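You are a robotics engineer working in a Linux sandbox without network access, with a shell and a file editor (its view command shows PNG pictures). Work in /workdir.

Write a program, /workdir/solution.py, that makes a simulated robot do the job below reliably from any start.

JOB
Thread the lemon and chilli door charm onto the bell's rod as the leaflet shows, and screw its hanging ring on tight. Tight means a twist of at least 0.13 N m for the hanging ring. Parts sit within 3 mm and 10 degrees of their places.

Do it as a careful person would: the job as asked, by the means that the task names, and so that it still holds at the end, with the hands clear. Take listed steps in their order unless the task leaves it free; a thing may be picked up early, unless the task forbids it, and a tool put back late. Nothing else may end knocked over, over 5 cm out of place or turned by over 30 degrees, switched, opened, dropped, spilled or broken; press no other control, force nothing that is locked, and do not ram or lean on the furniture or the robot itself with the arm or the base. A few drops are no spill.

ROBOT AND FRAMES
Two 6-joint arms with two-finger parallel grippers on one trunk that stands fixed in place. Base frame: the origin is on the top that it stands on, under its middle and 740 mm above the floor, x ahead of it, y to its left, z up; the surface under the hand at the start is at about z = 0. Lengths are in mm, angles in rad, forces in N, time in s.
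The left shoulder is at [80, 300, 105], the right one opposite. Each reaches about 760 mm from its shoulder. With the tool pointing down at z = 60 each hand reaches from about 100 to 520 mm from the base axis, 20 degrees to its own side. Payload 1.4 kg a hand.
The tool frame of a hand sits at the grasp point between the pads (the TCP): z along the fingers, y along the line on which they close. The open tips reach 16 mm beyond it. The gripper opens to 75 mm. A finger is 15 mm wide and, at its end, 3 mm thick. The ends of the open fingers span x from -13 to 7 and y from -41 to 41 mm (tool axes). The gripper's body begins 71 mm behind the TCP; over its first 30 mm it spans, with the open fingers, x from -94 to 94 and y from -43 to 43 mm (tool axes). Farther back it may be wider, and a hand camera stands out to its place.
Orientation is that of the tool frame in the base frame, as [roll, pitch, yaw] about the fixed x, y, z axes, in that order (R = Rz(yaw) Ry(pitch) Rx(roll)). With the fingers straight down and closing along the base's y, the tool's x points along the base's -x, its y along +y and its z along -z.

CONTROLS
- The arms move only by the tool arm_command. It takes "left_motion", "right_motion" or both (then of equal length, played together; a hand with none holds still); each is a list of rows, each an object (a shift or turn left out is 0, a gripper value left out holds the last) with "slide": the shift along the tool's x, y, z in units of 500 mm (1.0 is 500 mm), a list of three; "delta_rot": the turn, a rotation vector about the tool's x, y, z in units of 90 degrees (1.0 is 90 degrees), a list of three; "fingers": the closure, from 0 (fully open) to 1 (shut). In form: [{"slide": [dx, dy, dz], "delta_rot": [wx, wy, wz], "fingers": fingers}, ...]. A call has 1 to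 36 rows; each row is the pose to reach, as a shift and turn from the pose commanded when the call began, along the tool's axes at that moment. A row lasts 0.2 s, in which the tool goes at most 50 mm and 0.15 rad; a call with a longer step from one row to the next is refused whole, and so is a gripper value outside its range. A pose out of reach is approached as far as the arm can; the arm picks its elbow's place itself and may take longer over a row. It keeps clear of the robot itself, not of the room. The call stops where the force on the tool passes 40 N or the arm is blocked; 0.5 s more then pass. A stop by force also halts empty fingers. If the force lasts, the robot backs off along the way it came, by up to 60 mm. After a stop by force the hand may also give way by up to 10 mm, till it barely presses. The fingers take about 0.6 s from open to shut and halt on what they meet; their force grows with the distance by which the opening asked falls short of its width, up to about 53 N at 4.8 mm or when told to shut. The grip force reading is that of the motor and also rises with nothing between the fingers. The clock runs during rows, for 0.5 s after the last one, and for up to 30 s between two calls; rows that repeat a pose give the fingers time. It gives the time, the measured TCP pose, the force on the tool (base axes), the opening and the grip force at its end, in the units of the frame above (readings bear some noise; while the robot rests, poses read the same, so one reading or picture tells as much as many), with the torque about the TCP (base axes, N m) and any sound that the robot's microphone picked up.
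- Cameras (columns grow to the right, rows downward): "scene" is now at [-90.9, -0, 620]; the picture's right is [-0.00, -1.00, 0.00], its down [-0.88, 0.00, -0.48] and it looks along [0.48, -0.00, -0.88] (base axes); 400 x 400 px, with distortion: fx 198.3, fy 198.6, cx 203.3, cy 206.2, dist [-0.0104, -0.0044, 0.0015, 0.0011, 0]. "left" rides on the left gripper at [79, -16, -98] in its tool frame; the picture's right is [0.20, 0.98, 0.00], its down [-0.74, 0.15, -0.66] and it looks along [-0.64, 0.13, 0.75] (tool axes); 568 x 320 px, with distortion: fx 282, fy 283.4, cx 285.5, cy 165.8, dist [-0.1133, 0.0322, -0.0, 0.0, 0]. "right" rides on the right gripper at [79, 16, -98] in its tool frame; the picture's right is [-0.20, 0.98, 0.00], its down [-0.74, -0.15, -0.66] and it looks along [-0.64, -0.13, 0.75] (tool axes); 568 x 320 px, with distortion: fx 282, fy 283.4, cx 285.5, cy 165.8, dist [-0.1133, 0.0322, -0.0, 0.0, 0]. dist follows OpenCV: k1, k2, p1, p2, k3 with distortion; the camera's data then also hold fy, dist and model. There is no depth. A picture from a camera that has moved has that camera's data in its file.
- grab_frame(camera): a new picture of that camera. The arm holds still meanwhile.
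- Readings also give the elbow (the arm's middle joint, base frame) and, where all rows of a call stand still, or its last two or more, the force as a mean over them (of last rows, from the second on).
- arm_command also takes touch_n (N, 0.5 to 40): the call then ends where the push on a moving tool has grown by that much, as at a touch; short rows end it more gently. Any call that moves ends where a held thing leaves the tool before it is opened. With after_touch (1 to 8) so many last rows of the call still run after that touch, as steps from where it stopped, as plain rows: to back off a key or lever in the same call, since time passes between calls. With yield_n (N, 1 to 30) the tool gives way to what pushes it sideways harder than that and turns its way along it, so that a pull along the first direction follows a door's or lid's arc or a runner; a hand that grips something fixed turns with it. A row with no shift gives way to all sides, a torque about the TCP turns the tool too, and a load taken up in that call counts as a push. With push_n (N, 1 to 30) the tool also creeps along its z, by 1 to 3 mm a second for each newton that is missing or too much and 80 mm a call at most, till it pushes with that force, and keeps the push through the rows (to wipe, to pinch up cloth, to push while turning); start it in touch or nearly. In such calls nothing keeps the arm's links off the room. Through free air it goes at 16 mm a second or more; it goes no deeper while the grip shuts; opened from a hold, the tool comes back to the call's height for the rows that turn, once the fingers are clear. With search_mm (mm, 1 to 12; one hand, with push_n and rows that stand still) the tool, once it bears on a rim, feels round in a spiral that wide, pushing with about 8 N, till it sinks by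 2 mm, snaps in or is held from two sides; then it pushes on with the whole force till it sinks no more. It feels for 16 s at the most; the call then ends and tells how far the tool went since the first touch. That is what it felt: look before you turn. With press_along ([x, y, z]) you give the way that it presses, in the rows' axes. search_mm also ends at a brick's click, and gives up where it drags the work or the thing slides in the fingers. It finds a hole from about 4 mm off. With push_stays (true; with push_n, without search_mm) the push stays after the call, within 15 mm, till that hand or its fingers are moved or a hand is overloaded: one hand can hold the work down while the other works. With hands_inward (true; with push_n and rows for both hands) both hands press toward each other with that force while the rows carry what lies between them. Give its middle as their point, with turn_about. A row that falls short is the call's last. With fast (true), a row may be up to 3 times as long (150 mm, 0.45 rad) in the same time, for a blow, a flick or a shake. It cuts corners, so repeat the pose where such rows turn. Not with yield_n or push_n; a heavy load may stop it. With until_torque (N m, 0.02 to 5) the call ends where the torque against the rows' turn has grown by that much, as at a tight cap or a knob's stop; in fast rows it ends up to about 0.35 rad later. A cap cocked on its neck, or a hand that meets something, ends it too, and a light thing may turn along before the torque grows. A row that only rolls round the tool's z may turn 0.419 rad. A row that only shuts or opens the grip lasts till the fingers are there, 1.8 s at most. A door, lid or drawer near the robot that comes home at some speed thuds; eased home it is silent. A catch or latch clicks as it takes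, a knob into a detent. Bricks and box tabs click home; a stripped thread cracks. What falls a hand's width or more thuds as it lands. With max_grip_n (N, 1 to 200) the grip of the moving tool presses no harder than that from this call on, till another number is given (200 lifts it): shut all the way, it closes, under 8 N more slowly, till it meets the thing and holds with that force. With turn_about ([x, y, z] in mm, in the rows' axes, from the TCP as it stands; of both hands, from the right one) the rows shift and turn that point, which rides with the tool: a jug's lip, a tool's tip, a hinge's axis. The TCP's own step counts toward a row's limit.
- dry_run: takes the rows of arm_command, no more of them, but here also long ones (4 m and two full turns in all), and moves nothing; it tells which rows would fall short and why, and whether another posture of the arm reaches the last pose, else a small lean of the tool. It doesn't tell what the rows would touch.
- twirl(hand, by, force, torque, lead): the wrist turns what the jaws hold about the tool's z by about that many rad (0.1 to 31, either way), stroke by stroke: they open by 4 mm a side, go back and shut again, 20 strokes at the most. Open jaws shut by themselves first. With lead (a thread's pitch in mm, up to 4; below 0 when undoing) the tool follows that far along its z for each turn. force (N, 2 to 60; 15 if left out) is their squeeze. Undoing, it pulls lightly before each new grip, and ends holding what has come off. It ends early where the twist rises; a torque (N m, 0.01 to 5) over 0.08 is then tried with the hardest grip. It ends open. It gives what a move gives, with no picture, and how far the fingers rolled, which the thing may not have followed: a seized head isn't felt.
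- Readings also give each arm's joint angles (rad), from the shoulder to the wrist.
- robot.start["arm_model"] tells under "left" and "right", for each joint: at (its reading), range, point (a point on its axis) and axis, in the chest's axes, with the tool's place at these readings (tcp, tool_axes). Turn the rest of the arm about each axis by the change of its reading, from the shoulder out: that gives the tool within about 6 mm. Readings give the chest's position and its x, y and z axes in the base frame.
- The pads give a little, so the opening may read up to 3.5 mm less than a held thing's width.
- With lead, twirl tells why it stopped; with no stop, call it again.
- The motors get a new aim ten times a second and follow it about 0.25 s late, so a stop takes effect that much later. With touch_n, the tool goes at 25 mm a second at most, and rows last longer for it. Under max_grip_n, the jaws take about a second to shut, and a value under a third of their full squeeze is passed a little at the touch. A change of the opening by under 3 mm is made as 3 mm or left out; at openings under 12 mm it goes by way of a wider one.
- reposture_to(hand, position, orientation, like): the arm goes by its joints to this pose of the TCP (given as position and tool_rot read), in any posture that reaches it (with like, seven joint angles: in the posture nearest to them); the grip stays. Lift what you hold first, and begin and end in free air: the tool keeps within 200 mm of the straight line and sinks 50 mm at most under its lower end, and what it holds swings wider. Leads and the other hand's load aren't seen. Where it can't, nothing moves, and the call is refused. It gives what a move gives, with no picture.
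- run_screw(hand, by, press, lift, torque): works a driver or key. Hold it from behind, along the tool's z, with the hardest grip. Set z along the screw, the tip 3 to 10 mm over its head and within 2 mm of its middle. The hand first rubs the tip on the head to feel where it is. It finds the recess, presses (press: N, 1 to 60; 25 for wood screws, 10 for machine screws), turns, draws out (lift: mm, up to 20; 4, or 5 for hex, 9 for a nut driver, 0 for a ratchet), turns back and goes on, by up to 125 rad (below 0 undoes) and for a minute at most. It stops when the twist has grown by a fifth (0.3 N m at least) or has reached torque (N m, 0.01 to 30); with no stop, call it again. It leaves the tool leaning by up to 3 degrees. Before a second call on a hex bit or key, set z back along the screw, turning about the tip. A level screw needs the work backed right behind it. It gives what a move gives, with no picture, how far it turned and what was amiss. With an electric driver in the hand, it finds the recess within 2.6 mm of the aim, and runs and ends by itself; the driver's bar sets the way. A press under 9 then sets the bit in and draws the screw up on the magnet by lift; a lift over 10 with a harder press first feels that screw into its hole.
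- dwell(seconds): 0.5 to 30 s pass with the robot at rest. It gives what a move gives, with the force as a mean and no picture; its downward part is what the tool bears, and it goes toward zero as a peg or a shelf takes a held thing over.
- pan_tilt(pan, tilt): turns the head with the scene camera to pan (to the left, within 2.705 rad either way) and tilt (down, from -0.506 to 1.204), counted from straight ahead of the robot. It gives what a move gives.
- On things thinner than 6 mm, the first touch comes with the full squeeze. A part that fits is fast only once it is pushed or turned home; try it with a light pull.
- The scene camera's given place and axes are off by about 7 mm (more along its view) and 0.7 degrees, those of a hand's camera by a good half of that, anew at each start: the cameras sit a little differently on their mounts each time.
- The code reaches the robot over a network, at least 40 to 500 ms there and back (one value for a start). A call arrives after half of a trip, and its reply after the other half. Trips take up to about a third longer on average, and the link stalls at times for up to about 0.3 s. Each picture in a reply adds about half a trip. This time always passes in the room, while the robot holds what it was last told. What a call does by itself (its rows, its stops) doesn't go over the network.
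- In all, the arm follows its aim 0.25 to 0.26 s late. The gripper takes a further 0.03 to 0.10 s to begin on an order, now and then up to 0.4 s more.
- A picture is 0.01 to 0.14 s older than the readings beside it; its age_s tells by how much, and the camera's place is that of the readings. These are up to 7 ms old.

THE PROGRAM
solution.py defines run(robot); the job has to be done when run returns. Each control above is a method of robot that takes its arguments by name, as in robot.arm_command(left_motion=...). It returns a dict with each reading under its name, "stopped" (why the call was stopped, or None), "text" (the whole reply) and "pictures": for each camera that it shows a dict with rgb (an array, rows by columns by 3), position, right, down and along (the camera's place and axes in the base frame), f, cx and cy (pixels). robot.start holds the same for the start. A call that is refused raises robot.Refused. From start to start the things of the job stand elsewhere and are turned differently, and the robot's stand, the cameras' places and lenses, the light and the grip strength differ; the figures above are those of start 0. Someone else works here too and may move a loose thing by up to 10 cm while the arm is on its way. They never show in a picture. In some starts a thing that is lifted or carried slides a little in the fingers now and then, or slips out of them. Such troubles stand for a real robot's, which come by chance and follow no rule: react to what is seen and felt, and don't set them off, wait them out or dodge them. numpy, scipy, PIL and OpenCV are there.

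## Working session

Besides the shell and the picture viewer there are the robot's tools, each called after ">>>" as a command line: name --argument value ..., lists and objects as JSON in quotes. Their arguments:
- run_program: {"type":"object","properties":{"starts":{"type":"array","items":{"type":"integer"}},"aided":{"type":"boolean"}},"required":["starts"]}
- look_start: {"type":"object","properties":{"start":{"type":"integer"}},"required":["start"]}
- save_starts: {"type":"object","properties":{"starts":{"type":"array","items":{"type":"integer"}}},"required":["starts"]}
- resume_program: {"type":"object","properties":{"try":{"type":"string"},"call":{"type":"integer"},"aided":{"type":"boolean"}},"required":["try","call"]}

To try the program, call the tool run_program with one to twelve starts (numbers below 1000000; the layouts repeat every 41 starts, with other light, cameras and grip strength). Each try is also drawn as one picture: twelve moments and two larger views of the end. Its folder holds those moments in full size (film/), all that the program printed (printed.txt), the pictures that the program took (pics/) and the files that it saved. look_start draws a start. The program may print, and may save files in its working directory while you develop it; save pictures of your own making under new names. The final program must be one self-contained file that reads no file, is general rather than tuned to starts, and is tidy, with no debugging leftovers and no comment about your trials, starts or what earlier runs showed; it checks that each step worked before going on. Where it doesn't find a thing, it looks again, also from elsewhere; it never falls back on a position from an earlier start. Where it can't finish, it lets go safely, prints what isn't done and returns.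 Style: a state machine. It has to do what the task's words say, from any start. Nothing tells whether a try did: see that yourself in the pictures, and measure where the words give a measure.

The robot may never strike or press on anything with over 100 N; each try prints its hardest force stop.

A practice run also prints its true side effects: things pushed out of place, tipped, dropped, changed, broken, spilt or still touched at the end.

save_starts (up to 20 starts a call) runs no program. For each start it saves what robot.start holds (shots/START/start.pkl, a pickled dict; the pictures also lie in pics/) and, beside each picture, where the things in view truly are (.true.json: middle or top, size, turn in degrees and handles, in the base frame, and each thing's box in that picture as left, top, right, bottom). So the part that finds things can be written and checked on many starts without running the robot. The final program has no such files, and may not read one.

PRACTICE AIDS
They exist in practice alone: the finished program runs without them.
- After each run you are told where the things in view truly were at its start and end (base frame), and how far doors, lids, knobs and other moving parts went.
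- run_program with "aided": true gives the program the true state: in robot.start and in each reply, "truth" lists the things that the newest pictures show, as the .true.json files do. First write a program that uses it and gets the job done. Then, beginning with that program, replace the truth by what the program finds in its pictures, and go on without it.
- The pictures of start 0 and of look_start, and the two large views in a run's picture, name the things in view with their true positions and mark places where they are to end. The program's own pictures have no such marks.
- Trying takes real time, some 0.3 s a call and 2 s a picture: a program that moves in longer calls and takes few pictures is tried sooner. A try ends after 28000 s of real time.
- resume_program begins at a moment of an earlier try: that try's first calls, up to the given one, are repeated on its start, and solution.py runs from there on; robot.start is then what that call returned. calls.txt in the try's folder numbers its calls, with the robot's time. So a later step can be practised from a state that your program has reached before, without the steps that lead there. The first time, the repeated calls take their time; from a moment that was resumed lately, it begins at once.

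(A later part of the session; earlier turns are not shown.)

```bash
cd /workdir && cat src/85_hands.py
```

```text
# ------------------------------------------------------------------------------ handling parts

IN_HAND = (2.5, 0.4, 2.5, 2.5 * DEG, 7 * DEG, 2.5 * DEG)      # spread of a grasp, in tool axes
MOST_LAG = 8.0                                                # of a free hand behind its command
LOW_SHAKE = np.array([1.0, 1.0, 0.3])
PECKS = 2 * np.array([0 * X, X, -X, Y, -Y])                   # where a hole is tried for the rod


class Hands:
    """Picks parts up, lays them down and threads them."""

    def __init__(self, rig, scout):
        self.rig, self.scout, self.room = rig, scout, rig.room

    def go_down(self, arm, above, near, goal):
        """Lower the tool to a goal close over the table.  Returns by how much it falls short."""
        arm.way_out = [near, above]
        if not self.rig.glide(arm, near, goal, mm=8, shake=LOW_SHAKE):
            raise Setback(f"the {arm.name} hand was stopped on its way down")
        return place(goal) - place(arm.tool())

    def sight_below(self, part, reach):
        """The part's pose as the hand that hovers over it sees it."""
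        view, kind, bodies = self.rig.look(reach.arm).pin(), part.kind, []
        for shift in np.vstack([0 * Z, hoop(0 * Z, Z, 6, 6)]) - 0.7 * part.sunk * Z:
            bodies.append(Body(kind.shapes + kind.mouths, shifted(reach.frame, shift),
                               (3, 3, 1, 0.005, 0.005, 2 * DEG)))
            fit(bodies[-1:], [view], (8, 6, 4, 3, 2))
        body = max(bodies, key=lambda body: body.support + 0.1 * (body is bodies[0]))
        if body.support < 0.55 or norm(place(body.pose - reach.frame)) > 11:
            self.room.forget(part)
            self.scout.take_stock(view)
            raise Setback(f"the {kind.name} is not where it lay")
        return body.pose

    def pick(self, part, reach):
        rig, arm, kind = self.rig, reach.arm, part.kind
        rig.park(self.room.other(arm))
        rig.travel(arm, arm.solve(reach.way[0]))
        rig.set_opening(arm, reach.opening)
        seen = self.sight_below(part, reach)
        above, near, goal = seen @ inverse(reach.frame) @ reach.way
        miss = self.go_down(arm, above, near, goal)
        if miss[2] < -6:
            self.room.forget(part)
            raise Setback(f"the fingers met something on their way to the {kind.name}")
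        if norm(miss) > 0.9:
            rig.glide(arm, shifted(rig.aimed_at(arm), np.clip(miss, -2, 2)), shake=0.6 * LOW_SHAKE)
        rig.grip(arm)
        if not -5 < arm.width - reach.width < 2:
            rig.set_opening(arm, reach.opening)
            self.room.forget(part)
            raise Setback(f"the fingers did not close on the {kind.name}")
        miss = (place(goal) - place(arm.tool())) @ axes(goal)
        arm.grasp = shifted(inverse(goal) @ seen, miss * [1, 0, 1])
        arm.load, arm.held_width = part, arm.width
        self.room.loose.remove(part)
        rig.withdraw(arm)
        self.check_load(arm)

    def check_load(self, arm):
        if arm.width < arm.held_width - 4:
            raise Setback(f"the {arm.load.kind.name} slipped out of the fingers")

    def held_body(self, arm, slide=np.zeros(6)):
        """The held part; the hand's shadow may turn any of it nearly black."""
        kind = arm.load.kind
        shapes = [Shape(lambda rgb, lit=shape.colour: np.maximum(lit(rgb), shade(rgb)),
                        [shape.corners[piece] for piece in shape.pieces]) for shape in kind.shapes]
        spread = np.array(IN_HAND) * ([1, 1, 1, 0.3, 0.12, 0.3] if kind is LEMON else 1)
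        return Body(shapes, arm.tool() @ nudged(arm.grasp, slide), spread, axes(arm.tool()))

    def measure_grasp(self, arm):
        """See in the hand's own camera how the part sits in the fingers; False if it can't."""
        self.check_load(arm)
        view, bodies = self.rig.look(arm).pin(), []
        for x, z, pitch in [(0, 0, 0), *itertools.product((-5, 5), (-4, 5), (-0.3, 0, 0.3))]:
            bodies.append(self.held_body(arm, np.array([x, 0, z, 0, pitch, 0])))
            fit(bodies[-1:], [view], (10, 7, 5, 3, 2))
            if bodies[-1].support > 0.75:
                break
        body = max(bodies, key=lambda body: body.support + 0.15 * (body is bodies[0]))
        if body.support > 0.5:
            arm.grasp = inverse(arm.tool()) @ body.pose
        return body.support > 0.5

    def headroom(self, arm, tools):
        """How high the lowest spot of the hand and its load is, for each of the tool's poses."""
        balls = moved_balls(tools, np.vstack([moved_balls(arm.grasp, arm.load.kind.balls),
                                              hand_balls(arm.side, arm.width)]))
        return np.min(balls[..., 2] - balls[..., 3], axis=-1)

    def lay_down(self, reach):
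        """Bring the held part into light touch with the table, and let go of it."""
        rig, arm, part = self.rig, reach.arm, reach.arm.load
        rig.park(self.room.other(arm))
        rig.travel(arm, arm.solve(reach.way[0]))
        self.measure_grasp(arm)
        above, near, goal = reach.way
        goal = shifted(goal, -self.headroom(arm, goal) * Z)
        self.go_down(arm, above, near, shifted(goal, -3.5 * Z))
        self.check_load(arm)
        part.pose, arm.load = goal @ arm.grasp, None
        self.room.loose.append(part)
        rig.set_opening(arm, reach.opening)
        rig.withdraw(arm)

    def put_away(self, arm):
        """Lay the held part down on any open spot of the table, as low as the grasp allows."""
        spots = self.room.open_spots(arm.load, 70, unseen=True)
        tools = pose(tool_axes(0, np.arange(-20, 46, 5) * DEG))
        tools = shifted(tools, -self.headroom(arm, tools)[:, None] * Z)
        tool = tools[np.argmin(place(tools @ arm.grasp)[:, 2] + 5 * tools[:, 2, 2])]
        goals = pose(rot(Z, heading(spots - arm.point[0])), spots) @ tool
        above = arm.solve(shifted(goals, (SAFE_HEIGHT + 20) * Z))
        known = cdist(spots, TABLE_SPOTS[self.room.seen]).min(axis=1, initial=1) < 1
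        merit = ease(arm, above) + known - norm(spots - place(arm.tool())) / 400
        for height in (8, 40):
            low = arm.solve(shifted(goals, height * Z))
            merit[(self.room.spare(arm, low, arm.width, []) < 0) | (arm.leeway(low) < 0.05)] -= 9
        self.rig.park(self.room.other(arm))
        q = self.rig.first_free(arm, above, merit)
        if q is None:
            raise Setback(f"there is no room to put the {arm.load.kind.name} down")
        way = shifted(arm.tool(q), -np.array([[0], [SAFE_HEIGHT], [SAFE_HEIGHT + 20]]) * Z)
        arm.held_width = arm.width
        self.lay_down(Reach(arm, None, way, arm.width, arm.width + 16))

    def pass_over(self, way, reach):
        """One hand holds its part out, the other takes it, and the first backs off on its way."""
        rig, taker, giver = self.rig, reach.arm, self.room.other(reach.arm)
        rig.park(taker)
        rig.travel(giver, giver.solve(way[0]))
        rig.set_opening(taker, reach.opening)
        rig.travel(taker, taker.solve(reach.way[0]))
        self.check_load(giver)
        taker.way_out = [reach.way[0]]
        if not rig.glide(taker, reach.way[-1], mm=6, shake=0.9):
            raise Setback(f"the {taker.name} hand was stopped on its way to the other")
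        rig.grip(taker)
        if abs(taker.width - reach.width) > 4:
            rig.set_opening(taker, reach.opening)
            raise Setback(f"the fingers did not close on the {giver.load.kind.name}")
        rig.set_opening(giver, reach.opening)
        taker.load, giver.load, giver.way_out = giver.load, None, [way[-1]]
        taker.grasp, taker.held_width = inverse(reach.way[-1]) @ reach.frame, taker.width
        rig.withdraw(giver)
        rig.withdraw(taker)

    def post_watcher(self, arm, tools):
        """Put the other hand's camera where it sees the rod's top across the own camera's view."""
        rig, watcher = self.rig, self.room.other(arm)
        tip = mapped(self.room.rod, ROD_TOP * Z)
        rig.set_opening(watcher, FULL_OPENING)
        q = rig.viewpoints(watcher, tip, (175, 250), (35, 70), (10, 22), 22, 4000)
        sight = tip - place(watcher.tool(q) @ watcher.lens)
        own = heading(tip - place(tools[0] @ arm.lens))
        points = np.vstack([mapped(tools[0] @ arm.grasp, arm.load.kind.shapes[0].corners[::7]),
                            np.linspace(tip, tip - 20 * Z, 20)])
        merit = (np.abs(np.sin(heading(sight) - own)) - norm(sight) / 400
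                 - 1.5 * np.abs(unit(sight)[:, 2] + 0.12)
                 + 3 * rig.would_show(watcher, q, points).mean(axis=1))
        post = rig.first_free(watcher, q, merit, np.vstack([arm.q, arm.solve(tools)]))
        if post is None:
            raise Setback("there is no place from which to watch the rod")
        rig.travel(watcher, post)

    def sight_on_rod(self, arm, doubt):
        """Fit the held part and the rod in both hands' pictures, relative to the holding hand.

        The doubt is the spread of the rod's known place.
        """
        self.check_load(arm)
        room, watcher = self.room, self.room.other(arm)
        own, side = self.rig.look(arm).pin(), self.rig.look(watcher)
        side.spread, hidden = np.repeat([2, 0.4 * DEG], 3), side.hidden
        hand = [mapped(arm.tool(), piece) for piece in hand_pieces(arm.width)]
        part = self.held_body(arm)
        step = STEPS[len(room.threaded)]
        rod = Body(rod_shapes(min(step.seat - step.kind.half + 8, ROD_TOP - 9)), room.rod,
                   (doubt, doubt, doubt, 0.03 * DEG, 0.03 * DEG, 1e-4))
        for margin, reaches in ((6, (9, 7, 5, 4)), (2, (3, 2, 2))):
            side.hidden = hidden | side.cover(hand, margin)
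            side.pose = fit([part, rod], [own, side], reaches)[1]
        self.debug = own, side, part, rod
        if part.support < 0.45 or rod.support < 0.4:
            raise Setback(f"the {arm.load.kind.name} and the rod don't show as expected")
        arm.grasp, room.rod = inverse(arm.tool()) @ part.pose, rod.pose
        return part.pose

    def over_rod(self, arm, top):
        """The tool's pose that holds the part upright over the rod, turned as in top."""
        spot = mapped(self.room.rod, (ROD_TOP + TIP_GAP + arm.load.kind.half) * Z)
        return pose(axes(top), spot) @ inverse(arm.grasp)

    def line_up(self, arm, descent):
        """Bring the part's hole right over the rod's tip."""
        rig, kind = self.rig, arm.load.kind
        tool = self.over_rod(arm, descent.top)
        # A chilli first waits beside the rod, where it does not hide it.
        asides = np.outer([-24, 24], descent.top[:3, 1]) if kind in CHILLIES else [4 * Z]
        q = arm.solve(shifted(tool, np.vstack([asides, 0 * Z])))
        rig.travel(arm, q[np.argmax(np.minimum(arm.leeway(q), LEEWAY))])
        self.measure_grasp(arm)
        self.post_watcher(arm, shifted(tool, np.linspace(0, -descent.depth, 3)[:, None] * Z))
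        self.sight_on_rod(arm, 2.5)
        for gain in (1, 1, 0.7, 0.6, 0.5, 0.5, 0.5):
            step = gain * step_between(arm.tool(), self.over_rod(arm, descent.top))
            arrived = rig.glide(arm, nudged(rig.aimed_at(arm), step), mm=8, shake=0.9)
            if not arrived or norm(place(arm.aim - arm.read)) > MOST_LAG:
                raise Setback(f"the {arm.name} hand is held back over the rod")
            held = self.sight_on_rod(arm, 0.6)
            miss = mapped(held, -kind.half * Z) - mapped(self.room.rod, ROD_TOP * Z)
            upright = angle_between(held[:3, 2], Z) < 2.5 * DEG
            if upright and norm(miss[:2]) < (0.6 if kind is RING else 1.1):
                return
        if norm(miss[:2]) > 1.3:
            raise Setback(f"the {kind.name} could not be lined up with the rod")

    def lower(self, arm, goal, wiggles=2):
        """Slide the held part down the rod.  Returns whether the hand got down to the goal."""
        for shake in [0.0] + wiggles * [np.array([1.8, 1.8, 0])]:
            if not self.rig.glide(arm, goal, mm=4, shake=shake):
                return False
            lag = place(arm.tool() - goal)
            if norm(lag[:2]) > MOST_LAG:
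                raise Setback(f"the {arm.name} hand strays from its way down the rod")
            if lag[2] < 4:
                return True
        return False

    def thread(self, arm, descent):
        """Lower the lined-up part down the rod, and let go of it."""
        rig, part, lined_up = self.rig, arm.load, self.rig.aimed_at(arm)
        to_seat = (lined_up @ arm.grasp)[2, 3] - STEPS[len(self.room.threaded)].seat
        depth = min(descent.depth, to_seat - 1)
        for offset in PECKS:
            top = shifted(lined_up, axes(descent.top) @ offset)
            if offset.any():
                rig.glide(arm, top, shake=0.9)
            arm.way_out = [top]
            self.check_load(arm)
            if self.lower(arm, shifted(top, -min(depth, TIP_GAP + 8) * Z), 1):
                break
            self.check_load(arm)
            rig.withdraw(arm)
        else:
            raise Setback(f"the {part.kind.name} did not go over the rod's tip")
        if depth > TIP_GAP + 8:
            self.lower(arm, shifted(top, -depth * Z))
        rig.set_opening(arm, arm.held_width + LET_GO + 1)
        self.hand_over_to_rod(arm)
        rig.withdraw(arm)

    def hand_over_to_rod(self, arm):
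        """Note that the part which was held should now sit on the rod."""
        part, arm.load = arm.load, None
        yaw = self.room.yaw_of(arm.tool() @ arm.grasp)
        part.pose = self.room.on_rod(STEPS[len(self.room.threaded)].seat, yaw)
        self.room.threaded.append(part)

    def push_down(self, reach):
        """Take a part that is stuck on the rod, and slide it down."""
        rig, arm = self.rig, reach.arm
        above, taken, seated = reach.way
        rig.park(self.room.other(arm))
        rig.set_opening(arm, reach.opening)
        rig.travel(arm, arm.solve(above))
        arm.way_out = [above]
        if not self.lower(arm, taken, 0):
            raise Setback(f"the {arm.name} hand was stopped on its way down")
        rig.grip(arm)
        try:
            self.lower(arm, seated)
        finally:
            rig.set_opening(arm, reach.opening)
        rig.withdraw(arm)

    def nudge(self, arm, way):
        """Push a threaded chilli round; the way's last two poses lead off it."""
        rig = self.rig
        rig.park(self.room.other(arm))
        rig.grip(arm)
        rig.travel(arm, arm.solve(way[0]))
        arm.way_out = [way[1], way[0]]
        if not (rig.glide(arm, way[1], mm=6, shake=0.9) and rig.glide(arm, *way[2:-2], mm=3)):
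            raise Setback(f"the {arm.name} hand was stopped on its way to the chilli")
        arm.way_out = list(way[-2:])
        rig.withdraw(arm)
        rig.set_opening(arm, FULL_OPENING)
```

```bash
cd /workdir && cat src/00_head.py src/10_geom.py src/20_arm.py src/60_rig.py
```

```text
"""Thread the lemon and chilli door charm onto the bell's rod and screw its ring on tight.

The program is a state machine (class Job).  It finds the things in the pictures by fitting
their outlines, calibrates both arms on the threading block, and then takes each part in the
leaflet's order.  One hand threads the part while the other hand's camera watches the rod.

Lengths are in mm and angles in rad.  Poses are 4 x 4 matrices in the base frame.
"""
import contextlib
import enum
import itertools
import re
from collections import namedtuple
from dataclasses import dataclass

import cv2
import numpy as np
from scipy.linalg import block_diag
from scipy.optimize import least_squares
from scipy.sparse.csgraph import dijkstra
from scipy.spatial.distance import cdist
from scipy.spatial.transform import Rotation


class Setback(Exception):
    """A step did not work out as planned.  The weight tells how much that counts."""

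    def __init__(self, what, weight=1):
        super().__init__(what)
        self.weight = weight
# ------------------------------------------------------------------------------ geometry

X, Y, Z = np.eye(3)
DEG = np.pi / 180


def norm(v):
    return np.linalg.norm(v, axis=-1)


def dot(a, b):
    return np.sum(a * b, axis=-1)


def unit(v):
    return v / np.maximum(norm(v), 1e-12)[..., None]


def wrap(angle):
    return (angle + np.pi) % (2 * np.pi) - np.pi


def rot(axis, angle=1.0):
    """Rotation matrices for the rotation vectors axis * angle."""
    v = np.asarray(axis, float) * np.asarray(angle, float)[..., None]
    return Rotation.from_rotvec(v.reshape(-1, 3)).as_matrix().reshape(v.shape + (3,))


def rotvec(R):
    return Rotation.from_matrix(R.reshape(-1, 3, 3)).as_rotvec().reshape(R.shape[:-1])


def turned(R, v):
    return (R @ np.asarray(v, float)[..., None])[..., 0]


def angle_about(axis, a, b):
    """The turn about the axis that takes direction a toward direction b."""
    return np.arctan2(dot(axis, np.cross(a, b)), dot(a, b) - dot(a, axis) * dot(b, axis))


def angle_between(a, b):
    return np.arctan2(norm(np.cross(a, b)), dot(a, b))


def swing(a, b):
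    """The least rotation that takes direction a to direction b."""
    return rot(unit(np.cross(a, b)), angle_between(a, b))


def heading(v):
    return np.arctan2(v[..., 1], v[..., 0])


def pose(R=np.eye(3), p=(0, 0, 0)):
    R, p = np.asarray(R, float), np.asarray(p, float)
    T = np.zeros(np.broadcast_shapes(R.shape[:-2], p.shape[:-1]) + (4, 4))
    T[..., :3, :3], T[..., :3, 3], T[..., 3, 3] = R, p, 1
    return T


def pose_from_axes(axes, p):
    u, _, v = np.linalg.svd(np.array(axes, float).T)
    return pose(u @ v, p)


def axes(T):
    return T[..., :3, :3]


def place(T):
    return T[..., :3, 3]


def inverse(T):
    back = np.swapaxes(axes(T), -1, -2)
    return pose(back, -turned(back, place(T)))


def mapped(T, points):
    """Points (n, 3) or one point, given in the frame T, in T's parent frame."""
    points = np.asarray(points, float)
    if points.ndim == 1:
        return turned(axes(T), points) + place(T)
    return points @ np.swapaxes(axes(T), -1, -2) + place(T)[..., None, :]


def shifted(T, shift):
    return pose(axes(T), place(T) + shift)


def nudged(T, step):
    """T shifted by step[:3] and turned about its own origin by step[3:]."""
    return pose(rot(step[..., 3:]) @ axes(T), place(T) + step[..., :3])


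def step_between(A, B):
    """The step by which A has to be nudged to become B."""
    turn = rotvec(axes(B) @ np.swapaxes(axes(A), -1, -2))
    return np.concatenate([place(B) - place(A), turn], axis=-1)


def about(point, R):
    """The motion that turns by R about a point."""
    return pose(R, point - turned(R, point))


def tool_axes(azimuth, tilt):
    """Fingers down, then tilted toward the azimuth; they close along a level line."""
    return rot(Z, azimuth) @ rot(-Y, tilt) @ np.diag([-1.0, 1.0, -1.0])


def grid(*ranges):
    """All combinations of the ranges' values, as one flat array for each range."""
    return [values.ravel() for values in np.meshgrid(*ranges, indexing="ij")]


def ramp(value, zero, one):
    return np.clip((value - zero) / (one - zero), 0, 1)
# ------------------------------------------------------------------------------ arm model

JOINTS = [0, 1, 3, 4, 5, 6]          # the third of the seven joint readings is a dummy
FULL_OPENING = 75.0
FOOT_HALF, FOOT_TOP = np.array([38.0, 102.0]), 8.0     # of the plate on which an arm stands
COLUMN_RADIUS, COLUMN_TOP = 36.0, 67.0                 # of the column on that plate


class Arm:
    """Kinematics of one arm, as the motors read it and as it truly stands.

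    Joint angles q are always the motors' readings.  The calibration holds the joints' zero
    errors (6), the camera's mounting error (6) and the tool's error in the home posture (3).
    """

    HOME = np.array([0.007, 0.45, 1.3, 1.41, 1.566, 0.005])
    SPREAD = np.r_[np.array([0.6, 0.4, 0.4, 3.0, 1.5, 3.5]) * DEG,
                   [3.5] * 3, [0.4 * DEG] * 3, [1.5] * 3]
    SAG_PER_NM = np.array([0, 0.025, 0.015, 0.2, 0.1, 0.2]) * DEG
    PLAY = np.array([0, 0.05, 0.1, 0.2, 0.17, 0.1]) * DEG
    STIFFNESS = np.array([80.0, 80, 80, 10, 10, 10])             # N m for a rad of lag
    LINK_KG = np.array([0, 1.3, 1.0, 0.45, 0.4, 0.6])

    def __init__(self, name, start):
        self.name, self.side = name, 1 if name == "left" else -1
        model, chest = start["arm_model"][name], np.array(start["chest position"])
        self.zero = np.array(model["at"])[JOINTS]
        self.limits = np.array(model["range"])[JOINTS]
        self.point = np.array(model["point"])[JOINTS] + chest
        self.axis = unit(np.array(model["axis"])[JOINTS])
        self.flange = pose_from_axes(model["tool_axes"], model["tcp"] + chest)
        p = self.point
        stretched = self.zero[2] - angle_about(self.axis[1], p[2] - p[1], p[3] - p[2])
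        self.limits[2, 0] = stretched + 0.15           # keeps off the elbow's singularity
        self.limits[4] += [0.2, -0.2]                  # and off the wrist's
        self.wrist = p[4] + self.axis[4] * dot(p[5] - p[4], self.axis[4])
        self.mass_at = np.array([p[0], (p[1] + p[2]) / 2, (p[2] + p[3]) / 2, (p[3] + p[4]) / 2,
                                 p[5], mapped(self.flange, [-35, 0, -90])])
        self.note(start)
        self.mount = inverse(self.read) @ camera_pose(start["pictures"][name])
        self.aim = self.read                           # the pose last commanded
        self.set_calibration(np.zeros(15))
        self.foot = pose(p=p[0] * [1, 1, 0])
        self.parked = self.q                           # where it waits while the other arm works
        self.load = None                               # the part in the fingers
        self.grasp = None                              # its pose in the tool frame
        self.held_width = None                         # the opening as it read when it was gripped
        self.way_out = []                              # poses that lead out of close quarters

    def note(self, reply):
        R = Rotation.from_euler("xyz", reply[self.name + "_tool_rot"]).as_matrix()
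        self.read = pose(R, reply[self.name + "_position"])
        self.q = self.angles(self.read)
        self.width = reply[self.name + "_width"]
        self.force = np.array(reply[self.name + "_wrist_force"])
        self.torque = np.array(reply[self.name + "_wrist_torque"])

    def links(self, q):
        """The motion of each link from the model's posture to q."""
        motions = about(self.point, rot(self.axis, q - self.zero))
        for j in range(1, 6):
            motions[..., j, :, :] = motions[..., j - 1, :, :] @ motions[..., j, :, :]
        return motions

    def reading(self, q):
        return self.links(q)[..., 5, :, :] @ self.flange

    def angles(self, T):
        """The joint angles for a read pose; out of reach, the elbow's is beyond its limit."""
        p, a, n = self.point, self.axis, self.axis[1]
        G = T @ inverse(self.flange)
        wrist = mapped(G, self.wrist) - p[0]
        d1 = angle_about(a[0], self.wrist - p[0], wrist)
        R, wrist = rot(a[0], -d1) @ axes(G), p[0] + turned(rot(a[0], -d1), wrist)
        last = turned(R, a[5])
        pitch = angle_about(n, np.cross(n, a[5]), np.cross(n, last))
        d5 = angle_about(a[4], a[5], turned(rot(n, -pitch), last))
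        d6 = angle_about(a[5], n, turned(rot(a[4], -d5) @ rot(n, -pitch) @ R, n))
        span = wrist + turned(rot(n, pitch), p[3] - self.wrist) - p[1]
        upper, fore = p[2] - p[1], p[3] - p[2]
        cos = (dot(span, span) - upper @ upper - fore @ fore) / (2 * norm(upper) * norm(fore))
        d3 = np.arccos(np.clip(cos, -1, 1)) - angle_about(n, upper, fore)
        d2 = angle_about(n, upper + turned(rot(n, d3), fore), span)
        return wrap(self.zero + np.stack([d1, d2, d3, pitch - d2 - d3, d5, d6], axis=-1))

    def leeway(self, q):
        """The least angle between a joint and its limit, as it reads and as it truly stands.

        The wrist also keeps off the first axis.
        """
        limbs = np.diff([*self.point[:4], self.wrist], axis=0)
        pitch = np.cumsum((q - self.zero)[..., :4] * [0, 1, 1, 1], axis=-1)
        outward = np.cos(pitch) @ limbs[:, 0] + np.sin(pitch) @ limbs[:, 2]
        low, high = self.limits.T - [np.minimum(self.offset, 0), np.maximum(self.offset, 0)]
        return np.minimum(np.minimum(q - low, high - q).min(axis=-1), (outward - 25) / 150)

    def sag(self, q):
        """How far the joints give under the arm's own weight, unseen by the motors."""
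        links = self.links(q)
        R, t = axes(links), place(links)
        weight = -9.81e-3 * self.LINK_KG[:, None] * Z
        beyond = np.triu(np.ones((6, 6)))
        moment = beyond @ np.cross(turned(R, self.mass_at) + t, weight)
        moment -= np.cross(turned(R, self.point) + t, beyond @ weight)
        torque = dot(turned(R, self.axis), moment)
        return self.SAG_PER_NM * torque + self.PLAY * np.tanh(torque / 0.15)

    def set_calibration(self, values):
        self.calibration, self.offset = values, values[:6]
        drift = place(self.reading(self.HOME + self.offset) - self.reading(self.HOME))
        self.base = pose(p=values[12:] - drift)
        self.lens = self.mount @ pose(rot(values[9:12]), values[6:9])

    def true_links(self, q):
        return self.base @ self.links(q + self.offset + self.sag(q))

    def tool(self, q=None):
        """The true pose of the tool."""
        return self.true_links(self.q if q is None else q)[..., 5, :, :] @ self.flange

    def solve(self, T):
        """The readings at which the tool truly stands at T."""
        q = self.angles(inverse(self.base) @ T) - self.offset
        return q - self.sag(q)

    def pushing(self, q, point, force):
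        """The command under which the soft arm, held at q, exerts a force at a point."""
        links = self.true_links(q)
        lever = point - turned(axes(links), self.point) - place(links)
        torque = dot(turned(axes(links), self.axis), np.cross(lever, force[..., None, :])) / 1000
        return q + torque / self.STIFFNESS


def camera_pose(picture):
    return pose_from_axes([picture[k] for k in ("right", "down", "along")], picture["position"])
# ------------------------------------------------------------------------------ moving and looking

# A fading shake at the end of a move frees the joints from their friction.
SETTLING = np.array([(1 - k / 10) * np.array([np.cos(2.1 * k), np.sin(2.1 * k),
                                              np.cos(1.6 * k + 1)]) for k in range(1, 11)])
GRIP_N = 25


def rows_to(arm, poses, **more):
    """The rows of a command that leads through read poses."""
    steps = inverse(arm.aim) @ poses
    return [{"slide": list(shift / 500), "delta_rot": list(turn / (np.pi / 2)), **more}
            for shift, turn in zip(place(steps), rotvec(axes(steps)))]


def closure(width):
    return float(np.clip(1 - width / FULL_OPENING, 0, 1))


class Rig:
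    """The robot's controls, in terms of true poses and free paths."""

    def __init__(self, robot):
        self.robot = robot
        self.arms = [Arm("left", robot.start), Arm("right", robot.start)]
        self.room = Room(self.arms)
        self.gains = {name: white_balance(picture)
                      for name, picture in robot.start["pictures"].items()}
        self.rng = np.random.default_rng(0)
        self.stop = None              # why the last call ended early

    def command(self, arm, rows, **options):
        """One call for one arm.  Returns whether it ran to its end."""
        try:
            reply = self.robot.arm_command(**{arm.name + "_motion": rows}, **options)
        except self.robot.Refused as refusal:
            raise Setback(f"a move was refused: {refusal}") from refusal
        for each in self.arms:
            each.note(reply)
        short = [key for key in reply if "out of reach" in key]
        self.stop = reply["stopped"] or (short[0] if short else None)
        if self.stop:
            arm.aim = arm.read
        if "would meet" in reply["text"]:
            self.room.caution = min(self.room.caution + 6, 18)
        return not self.stop

    def play(self, arm, q, shake=0.0, **options):
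        """Go through the postures q, a row for each; shake is the settling's size in mm."""
        poses = arm.reading(np.atleast_2d(q))
        if np.any(shake):
            poses = np.concatenate([poses, shifted(poses[-1], shake * SETTLING)])
        for part in np.array_split(poses, len(poses) // 31 + 1):
            if not self.command(arm, rows_to(arm, part), **options):
                return False
            arm.aim = part[-1]
        if np.min(shake) >= 1:
            arm.aim = nudged(arm.aim, 0.5 * step_between(arm.aim, arm.read))
        return True

    def permits(self, reach):
        """Ask the robot whether the hand may go a way, and a little nearer to its arm's base."""
        arm, goal = reach.arm, reach.way[-1]
        inward = unit((arm.point[0] - place(goal)) * [1, 1, 0])
        q = arm.solve(np.array([*reach.way, shifted(goal, 2 * inward)]))
        poses = arm.reading(np.vstack([np.linspace(arm.q, q[0], 8)[1:-1], q]))
        rows = rows_to(arm, poses, fingers=closure(reach.opening))
        try:
            reply = self.robot.dry_run(**{arm.name + "_motion": rows})
        except self.robot.Refused:
            return False
        short = reply.get(f"{arm.name} hand would fall short", "").split("(")[0]
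        return all(int(row) <= len(rows) - len(q) for row in re.findall(r"\d+", short))

    def aimed_at(self, arm):
        """The true pose that the last command stands for."""
        return arm.tool(arm.angles(arm.aim))

    def glide(self, arm, *goals, mm=12.0, rad=0.06, shake=0.0, **options):
        """Move the tool in straight lines.  Returns whether it got to the last goal."""
        corners = [self.aimed_at(arm), *goals]
        q = arm.solve(np.concatenate([straight_line(a, b, mm, rad)
                                      for a, b in zip(corners, corners[1:])]))
        if arm.leeway(q).min() < -0.02:
            raise Setback(f"a straight move is out of the {arm.name} arm's reach")
        return self.play(arm, q, shake, **options)

    def withdraw(self, arm):
        """Take a hand out of close quarters, by the way that was noted when it went in."""
        way, arm.way_out, before = arm.way_out, [], arm.read
        if way and not self.glide(arm, *way, mm=8):
            if len(way) > 1 or arm.load or norm(place(arm.read - before)) > 2:
                arm.way_out = way[-1:]
            raise Setback(f"the {arm.name} arm was stopped: {self.stop}")

    def travel(self, arm, goal, shake=1.5):
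        """Go to a posture along a free path."""
        self.withdraw(arm)
        nodes = self.room.route(arm, arm.angles(arm.aim), goal, self.rng)
        way = np.vstack([joint_line(arm, a, b, 28, 0.1) for a, b in zip(nodes, nodes[1:])])
        if not self.play(arm, way, shake):
            passed = np.vstack([nodes[0], way])[:np.argmin(norm(way - arm.q)) + 1]
            arm.way_out = list(arm.tool(passed[:-4:-1]))
            raise Setback(f"the {arm.name} arm was stopped: {self.stop}")

    def set_opening(self, arm, width):
        self.command(arm, [{"fingers": closure(width)}])

    def grip(self, arm, force=GRIP_N):
        self.command(arm, [{"fingers": 1.0}], max_grip_n=force)

    def park(self, arm):
        """Put the arm out to its side, clear of the other arm and of the scene camera's view."""
        if np.abs(arm.parked - arm.q).max() > 0.05:
            self.travel(arm, arm.parked, shake=0)

    def look(self, arm):
        picture = self.robot.grab_frame(camera=arm.name)["pictures"][arm.name]
        view = View(picture, arm.tool() @ arm.lens, self.gains[arm.name])
        hand = [mapped(arm.tool(), piece) for piece in hand_pieces(arm.width)]
        view.hidden = view.cover(hand, 3)
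        return view

    def look_from_head(self):
        picture = self.robot.grab_frame(camera="scene")["pictures"]["scene"]
        return View(picture, camera_pose(picture), self.gains["scene"])

    def turn_head(self, pan, tilt):
        self.robot.pan_tilt(pan=pan, tilt=tilt)

    def viewpoints(self, arm, target, distances, tilts, below=(10, 22), aside=12, count=600):
        """Random postures in which the hand's camera sees a point beyond the fingertips.

        The ranges give its distance, the tool's tilt, and how many degrees the point lies below
        the camera's axis and to its side.
        """
        uniform = self.rng.uniform
        azimuth = heading(target - arm.point[0]) + uniform(-1.9, 1.9, count)
        R = tool_axes(azimuth, uniform(*tilts, count) * DEG)
        sight = unit(np.c_[np.tan(uniform(-aside, aside, count) * DEG),
                           -np.tan(uniform(*below, count) * DEG), np.ones(count)])
        in_tool = mapped(arm.lens, sight * uniform(*distances, (count, 1)))
        q = arm.solve(pose(R, target - turned(R, in_tool)))
        return q[arm.leeway(q) > 0.05]

    def would_show(self, arm, q, points):
        """Whether the points would show beside the open fingers, in each of the postures q."""
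        view = View(self.robot.start["pictures"][arm.name], arm.lens, self.gains[arm.name])
        view.hidden = view.cover(hand_pieces(FULL_OPENING), 14)
        return view.shows(view.pixels(mapped(inverse(arm.tool(q)), points)), 14)

    def first_free(self, arm, q, merit, other_q=None):
        """Of the postures q, the best that keeps clear; the other arm may be given postures."""
        for group in np.array_split(q[np.argsort(-merit)], len(q) // 20 + 1):
            if len(group):
                free = self.room.clearance(arm, group, other_q) > TRAVEL_MARGIN + 3
                if free.any():
                    return group[np.argmax(free)]
        return None
```

```bash
cd /workdir && cat src/50_room.py; cat dev/t26.py dev/t27.py dev/x.py; diff src_bak9/80_plan.py src/80_plan.py | grep '^<'; diff src_bak9/90_job.py src/90_job.py | grep '^<'
```

```text
# ------------------------------------------------------------------------------ free space

SAFE_HEIGHT = 55.0                   # with the travel margin, this clears all that lies about
TRAVEL_MARGIN = 12.0
ARM_MARGIN = 12.0                    # the robot refuses to bring its arms nearer to each other
TABLE_SPOTS = np.stack(grid(np.arange(-100, 680, 40.0), np.arange(-680, 681, 40.0), [0.0]), axis=1)


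def arm_balls(arm, q, width=None, carried=None, as_read=False):
    """Balls (n, m, 4) that fill an arm and its hand in the postures q (n, 6).

    Opening and load are the present ones, unless a width and carried balls are given.
    """
    links = arm.links(q) if as_read else arm.true_links(q)
    if width is None and arm.load is not None:
        carried = moved_balls(arm.grasp, arm.load.kind.balls)
    hand = hand_balls(arm.side, arm.width if width is None else width)
    if carried is not None:
        hand = np.vstack([hand, carried])
    p = arm.point
    limbs = [(1, balls_along(0.7 * p[1] + 0.3 * p[2], p[2], 44, 5)),
             (2, balls_along(p[2], p[3], 40, 7)), (3, balls_along(p[3], p[4], 43, 3)),
             (4, balls_along(p[4], arm.wrist, 37, 2)[1:])]
    return np.concatenate([moved_balls(links[:, j], balls) for j, balls in limbs]
                          + [moved_balls(links[:, 5] @ arm.flange, hand)], axis=1)


def corner_gap(a, b):
    """Distance from a square corner, given the distances beyond its two faces."""
    return np.hypot(np.maximum(a, 0), np.maximum(b, 0)) + np.minimum(np.maximum(a, b), 0)


def slab_gap(T, half, top, points, rounding=0.0):
    """Distance of points from a slab that lies on the table."""
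    x, y, z = np.moveaxis(mapped(inverse(T), points), -1, 0)
    aside = corner_gap(np.abs(x) - half[0] + rounding, np.abs(y) - half[1] + rounding)
    return corner_gap(aside - rounding, z - top)


def ball_gap(balls, others):
    """The least gap between each set of balls (n, m, 4) and the other balls (k, 4)."""
    gaps = np.full(len(balls), 999.0)
    for i, own in enumerate(balls):
        low, high = own[:, :3].min(axis=0) - 110, own[:, :3].max(axis=0) + 110
        near = others[np.all((others[:, :3] > low) & (others[:, :3] < high), axis=1)]
        if len(near):
            gaps[i] = np.min(cdist(own[:, :3], near[:, :3]) - own[:, 3:] - near[:, 3])
    return gaps


def sight_gap(eyes, point, balls):
    """How far the lines of sight from the eyes to a point keep from the balls."""
    offsets = balls[:, :3] - point
    along = np.maximum(unit(eyes - point) @ offsets.T, 0)
    return np.min(np.sqrt(np.abs(dot(offsets, offsets) - along ** 2)) - balls[:, 3], axis=-1)


class Room:
    """Where the things stand, and how far a posture keeps from them."""

    def __init__(self, arms):
        self.arms = arms
        self.block = self.rod = self.board = self.tray = self.leaflet = None
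        self.loose = []               # parts that lie about
        self.threaded = []            # parts on the rod, from the bottom up
        self.seen = np.zeros(len(TABLE_SPOTS), bool)
        self.caution = 0.0            # more room round the robot itself, after it refused a move

    def other(self, arm):
        return self.arms[arm is self.arms[0]]

    def forget(self, part):
        """Drop a part from the list; the table round it has to be looked at anew."""
        self.loose = [other for other in self.loose if other is not part]
        self.seen &= norm(TABLE_SPOTS - place(part.pose)) > 160

    def on_table(self, points, margin=0):
        offset = mapped(inverse(self.block), points) - TABLE_MIDDLE
        return np.all(np.abs(offset[..., :2]) < TABLE_HALF - margin, axis=-1)

    def wall_gap(self, points):
        """Distance from the walls that may stand behind the table and at its ends."""
        x, y, _ = np.moveaxis(mapped(inverse(self.block), points) - TABLE_MIDDLE, -1, 0)
        return np.minimum(TABLE_HALF[0] - np.abs(x), TABLE_HALF[1] - y)

    def leaflet_gap(self, points):
        x, y, z = np.moveaxis(mapped(inverse(self.leaflet), points), -1, 0)
        face = z * np.sin(LEAFLET_LEAN) - (y - LEAFLET_FOOT) * np.cos(LEAFLET_LEAN)
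        return np.maximum.reduce([face, np.abs(x) - LEAFLET_SIZE[0] / 2, z - 265])

    def floor(self, point):
        """The height of what lies under a point."""
        tops = [(self.block, BLOCK_HALF, BLOCK_TOP), (self.board, BOARD_HALF, BOARD_TOP),
                (self.tray, TRAY_HALF, TRAY_FLOOR)]
        return max([0.0] + [top for T, half, top in tops
                            if T is not None and slab_gap(T, half, 999, point) < 0])

    def depth_of(self, part):
        """How deep a part seems to reach into what it lies on."""
        return max(self.floor(ball[:3]) + ball[3] - ball[2] for ball in part.balls())

    def gap(self, balls, floor=0.0, skip=()):
        """The least gap between each set of balls and the things, but for those to skip."""
        points = balls[..., :3]
        x, y, z = np.moveaxis(points, -1, 0)
        gaps = [z - floor, self.wall_gap(points) - 20, x + 200, np.hypot(x + 15, y) - 50,
                self.leaflet_gap(points) - 6, slab_gap(self.block, BLOCK_HALF, BLOCK_TOP, points)]
        others = [moved_balls(self.block, BELL_BALLS)]
        for arm in self.arms:
            gaps += [slab_gap(arm.foot, FOOT_HALF, FOOT_TOP, points),
                     slab_gap(arm.foot, [COLUMN_RADIUS] * 2, COLUMN_TOP, points, 30)]
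        if self.board is not None:
            gaps.append(slab_gap(self.board, BOARD_HALF, BOARD_TOP, points))
            others.append(moved_balls(self.board, PEG_BALLS))
        if self.tray is not None:
            hollow = np.minimum(-slab_gap(self.tray, TRAY_HALF - 7, 999, points), z - TRAY_FLOOR)
            gaps.append(np.maximum(slab_gap(self.tray, TRAY_HALF, TRAY_RIM, points, 10), hollow))
        if "rod" not in skip:
            others.append(moved_balls(self.rod, ROD_BALLS))
        others += [part.balls() for part in self.loose + self.threaded if part not in skip]
        solid = (np.minimum.reduce(gaps) - balls[..., 3]).min(axis=-1)
        return np.minimum(solid, ball_gap(balls, np.vstack(others)))

    def robot_gap(self, arm, balls, other_q):
        """How far an arm keeps from itself and from the other one in any of its postures.

        The robot refuses moves by its readings, so the balls are to be those as read.
        """
        other = self.other(arm)
        own, others = (balls_along(*each.point[:2], 59, 2) for each in (arm, other))
        others = np.vstack([others, *arm_balls(other, np.atleast_2d(other_q), as_read=True)])
        upper_arm = norm(balls[:, 15:, None, :3] - balls[:, None, :4, :3]) - balls[:, 15:, 3:] - 40
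        foot = slab_gap(arm.foot, FOOT_HALF, COLUMN_TOP, balls[:, 12:, :3]) - balls[:, 12:, 3] - 5
        gaps = [ball_gap(balls[:, 12:], own), upper_arm.min(axis=(1, 2)), foot.min(axis=1),
                ball_gap(balls, others) - ARM_MARGIN]
        return np.minimum.reduce(gaps) - self.caution

    def clearance(self, arm, q, other_q=None):
        """How far the arm keeps from everything when it travels through the postures q."""
        other_q = self.other(arm).q if other_q is None else other_q
        gap = np.minimum(self.gap(arm_balls(arm, q), SAFE_HEIGHT),
                         self.robot_gap(arm, arm_balls(arm, q, as_read=True), other_q))
        return np.where(arm.leeway(q) > 0.015, gap, -999)

    def spare(self, arm, q, width, skip, carried=None, slack=0.0):
        """The room to spare in close work, beyond a margin that grows away from the fingertips.

        Slack narrows the margin; at 1 the fingertips may brush things, and from 1.3 on it only
        lets the hand nearer to the robot itself.  The other arm is taken to be parked.
        """
        balls, read = arm_balls(arm, q, width, carried), arm_balls(arm, q, width, as_read=True)
        tips = mapped(arm.tool(q), 12 * Z)[:, None]
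        margin = np.clip(0.06 * (norm(balls[..., :3] - tips) - width / 2), 0.4, 10)
        brush = min(slack, 1.3)
        balls[..., 3] += margin - brush * (0.4 * margin + 2)
        return np.minimum(self.gap(balls, -brush, skip),
                          self.robot_gap(arm, read, self.other(arm).parked) - 9 + 6 * slack)

    def choose_parking(self):
        """Give each arm a posture out to its side, clear of the walls."""
        for arm in self.arms:
            outward = np.arange(50, 121, 10) * DEG * arm.side
            spots = place(arm.foot) + turned(rot(Z, outward), [250, 0, 170])
            q = arm.solve(pose(tool_axes(outward, 25 * DEG), spots))
            arm.parked = q[np.argmax(np.minimum(self.gap(arm_balls(arm, q)[:, 4:]), 40))]

    def move_block(self, T):
        """Note that the block stands at T, with all that is on it."""
        motion = T @ inverse(self.block)
        self.block, self.rod = T, motion @ self.rod
        for part in self.threaded:
            part.pose = motion @ part.pose

    def on_rod(self, height, yaw):
        """Poses on the rod; the yaw counts from the block's x axis."""
        return pose(axes(self.block) @ rot(Z, yaw), mapped(self.rod, np.multiply.outer(height, Z)))

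    def yaw_of(self, T):
        return wrap(heading(T[:3, 0]) - heading(self.block[:3, 0]))

    def open_spots(self, part, radius, unseen=False):
        """Points on the table that were seen empty, with that much room round them."""
        spots = TABLE_SPOTS[(self.seen | unseen) & self.on_table(TABLE_SPOTS, 140)]
        balls = np.c_[spots + 3 * Z, np.full(len(spots), radius)][:, None]
        return spots[self.gap(balls, -999, [part]) > 0]

    def route(self, arm, start, goal, rng):
        """Postures between which straight joint moves lead freely from start to goal."""
        nodes = np.vstack([start, goal])
        needs = np.minimum(self.clearance(arm, nodes) - 1.5, TRAVEL_MARGIN)

        def is_free(i, j):
            way = joint_line(arm, nodes[i], nodes[j], 12, 0.07)
            from_ends = (np.abs(way[:, None] - nodes[:2]) * JOINT_LEVER).sum(axis=-1)
            need = np.minimum(TRAVEL_MARGIN, (needs + 0.1 * from_ends).min(axis=1))
            return all(np.all(self.clearance(arm, way[k::4]) > need[k::4])
                       for k in range(min(4, len(way))))

        if is_free(0, 1):
            return nodes
        for count in (150, 500):
            nodes = np.vstack([nodes[:2], self.waypoints(arm, start, goal, count, rng)])
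            cost = norm((nodes[:, None] - nodes) * JOINT_LEVER) + 40
            cost[0, 1] = cost[1, 0] = 0
            passed = set()
            for _ in range(2 * count):
                before = dijkstra(cost, indices=1, return_predecessors=True)[1]
                if before[0] < 0:
                    break
                path = [0]
                while path[-1] != 1:
                    path.append(before[path[-1]])
                for i, j in zip(path, path[1:]):
                    if (i, j) not in passed and not is_free(i, j):
                        cost[i, j] = cost[j, i] = 0
                        break
                    passed.add((i, j))
                else:
                    return nodes[path]
        raise Setback(f"no free way for the {arm.name} arm")

    def waypoints(self, arm, start, goal, count, rng):
        ends = np.array([start, goal])
        share = rng.uniform(0, 1, (count, 1))
        a, b = place(arm.tool(ends))
        p = a + share * (b - a) + rng.normal(0, 70, (count, 3))
        p[:, 2] = rng.uniform(90, 330, count)
        azimuth = heading(p - arm.point[0]) + rng.uniform(-1.2, 1.2, count)
        q = np.vstack([arm.solve(pose(tool_axes(azimuth, rng.uniform(0, 1.4, count)), p)),
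                       ends[rng.integers(2, size=count // 2)]
                       + rng.normal(0, 0.2, (count // 2, 6))])
        q = q[arm.leeway(q) > 0.03]
        return q[self.clearance(arm, q) > TRAVEL_MARGIN + 3]


JOINT_LEVER = np.array([400, 400, 300, 220, 180, 120])       # mm of travel for a rad, roughly


def step_count(A, B, mm, rad):
    step = step_between(A, B)
    return int(max(norm(step[:3]) / mm, norm(step[3:]) / rad)) + 1


def straight_line(A, B, mm, rad):
    """Poses from A (left out) to B in steps no longer than given."""
    count = step_count(A, B, mm, rad)
    return nudged(A, np.arange(1, count + 1)[:, None] / count * step_between(A, B))


def joint_line(arm, a, b, mm, rad):
    """Postures from a (left out) to b, in steps of the tool no longer than about those given."""
    rough = arm.reading(np.linspace(a, b, 9))
    steps = step_between(rough[:-1], rough[1:])
    count = int(8 * max(norm(steps[:, :3]).max() / mm, norm(steps[:, 3:]).max() / rad)) + 1
    return np.linspace(a, b, count + 1)[1:]
from w2 import *
import time
rig=restore('042_start324',312); room=rig.room
part=[p for p in room.loose if p.kind is RED][0]; pl=Planner(room,STEPS[5]); P0=part.pose.copy()
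for roll in (180,135,90,68,45,-45,-68,-90,-135):
  for yaw in (0,180):
    part.pose=pose(rot(Z,(yaw+30)*DEG)@rot(X,roll*DEG),[300,-380*(1 if yaw else -1),8]); t=time.time()
    o=pl.picks_for_passing(part,0); r=o[0][1]; a=r.arm; a.load=part; a.grasp=inverse(r.way[-1])@r.frame; a.width=16.3; t1=time.time()-t
    try:
        way,re_=pl.passing(a,rig.rng); s=f'at {place(way[0]).round()} taker grip {mapped(inverse(re_.frame)@re_.way[-1],PAD).round()} {azt(inverse(re_.frame)@re_.way[-1])} q {a.solve(way[0]).round(1)} {re_.arm.solve(re_.way[-1]).round(1)}'
    except Setback as e: s=str(e)
    print(roll,a.name,azt(r.way[-1]),mapped(inverse(a.grasp),PAD).round(),s,round(t1,1),round(time.time()-t,1)); a.load=None; a.width=75
from w2 import *
rig=restore('042_start324',312); room=rig.room
part=[p for p in room.loose if p.kind is RED][0]; pl=Planner(room,STEPS[5]); grips=pl.grips
for roll,yaw in((180,0),(180,180),(90,0),(45,0)):
    part.pose=pose(rot(Z,(yaw+30)*DEG)@rot(X,roll*DEG),[300,380,8])
    r=pl.picks_for_passing(part,0)[0][1]; a=r.arm; g=inverse(r.way[-1])@r.frame
    hands = moved_balls(g @ grips.tool, hand_balls(-1, 16.3)); gap=ball_gap(hands, hand_balls(1, 16.3)); u=uprightness(grips.tool)>-.5
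    print(roll,yaw,[(int(mapped(T,PAD)[0]),azt(T),int(v)) for T,v in zip(grips.tool[u],gap[u]) if mapped(T,PAD)[0]>5])
def _find(s=job,f=job.find):
    r=f()
    return State.DONE if not s.part.roll() else r
job.find=_find
<             for lean in range(12, 360, 12):
<                 across(0.35 * Y, spin, (-20, 45), 17.0, MAKESHIFT, lean)
<             for (*middle, radius), lean in itertools.product(POD[[2, 3, 5, 6]], (-12, 0, 12)):
<                 across(np.array(middle), spin, (-20, 45), 2 * radius, MAKESHIFT + 0.5, lean)
<     def next_rests(self, part):
<         """How the part may lie next.  A rolled chilli is rolled back as far as one grip allows."""
<         if part.roll():
<             roll = wrap(part.roll() + 30 * DEG) - 30 * DEG
<             rolls = np.sign(roll) * np.maximum(abs(roll) - np.array([65, 55, 45]) * DEG, 0)
<             return pose(rot(X, rolls), 9 * Z)
<         return self.kind.rests[[0, 2] if self.kind.round else [0]]
< 
<         turns = pose(rot(Z, np.arange(24) * 15 * DEG))[:, None] @ self.next_rests(part)
<         if part.roll():
<             return frames, -3 * angle_between(poses[:, 2, :3], Z), lambda k: True
<     def pick_for_table(self, part, slack, permits):
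<         """The best way to take a part so that it can be laid down better; None if there is none.
< 
<         The robot is asked whether it permits the way.
<         """
<         rests = (self.next_rests(part)[:, None] @ look_alikes(self.kind, 2)).reshape(-1, 1, 4, 4)
<         options.sort(key=lambda option: -option[0])
<         return next((reach for _, reach in options if permits(reach)), None)
<         self.direct = False           # whether the present grip is meant for threading
<             self.direct = self.reach is not None and self.reach.cost < 3
<             if self.direct:
<                 self.reach = planner.pick_for_table(self.part, slack, self.rig.permits)
<                 if self.reach:
<                     return State.PICK
<         self.hands.measure_grasp(self.reach.arm)
<         return State.LINE_UP if self.direct else State.LAY_DOWN
<                 self.hands.measure_grasp(arm)
<                 return State.LINE_UP if self.direct else State.LAY_DOWN
```

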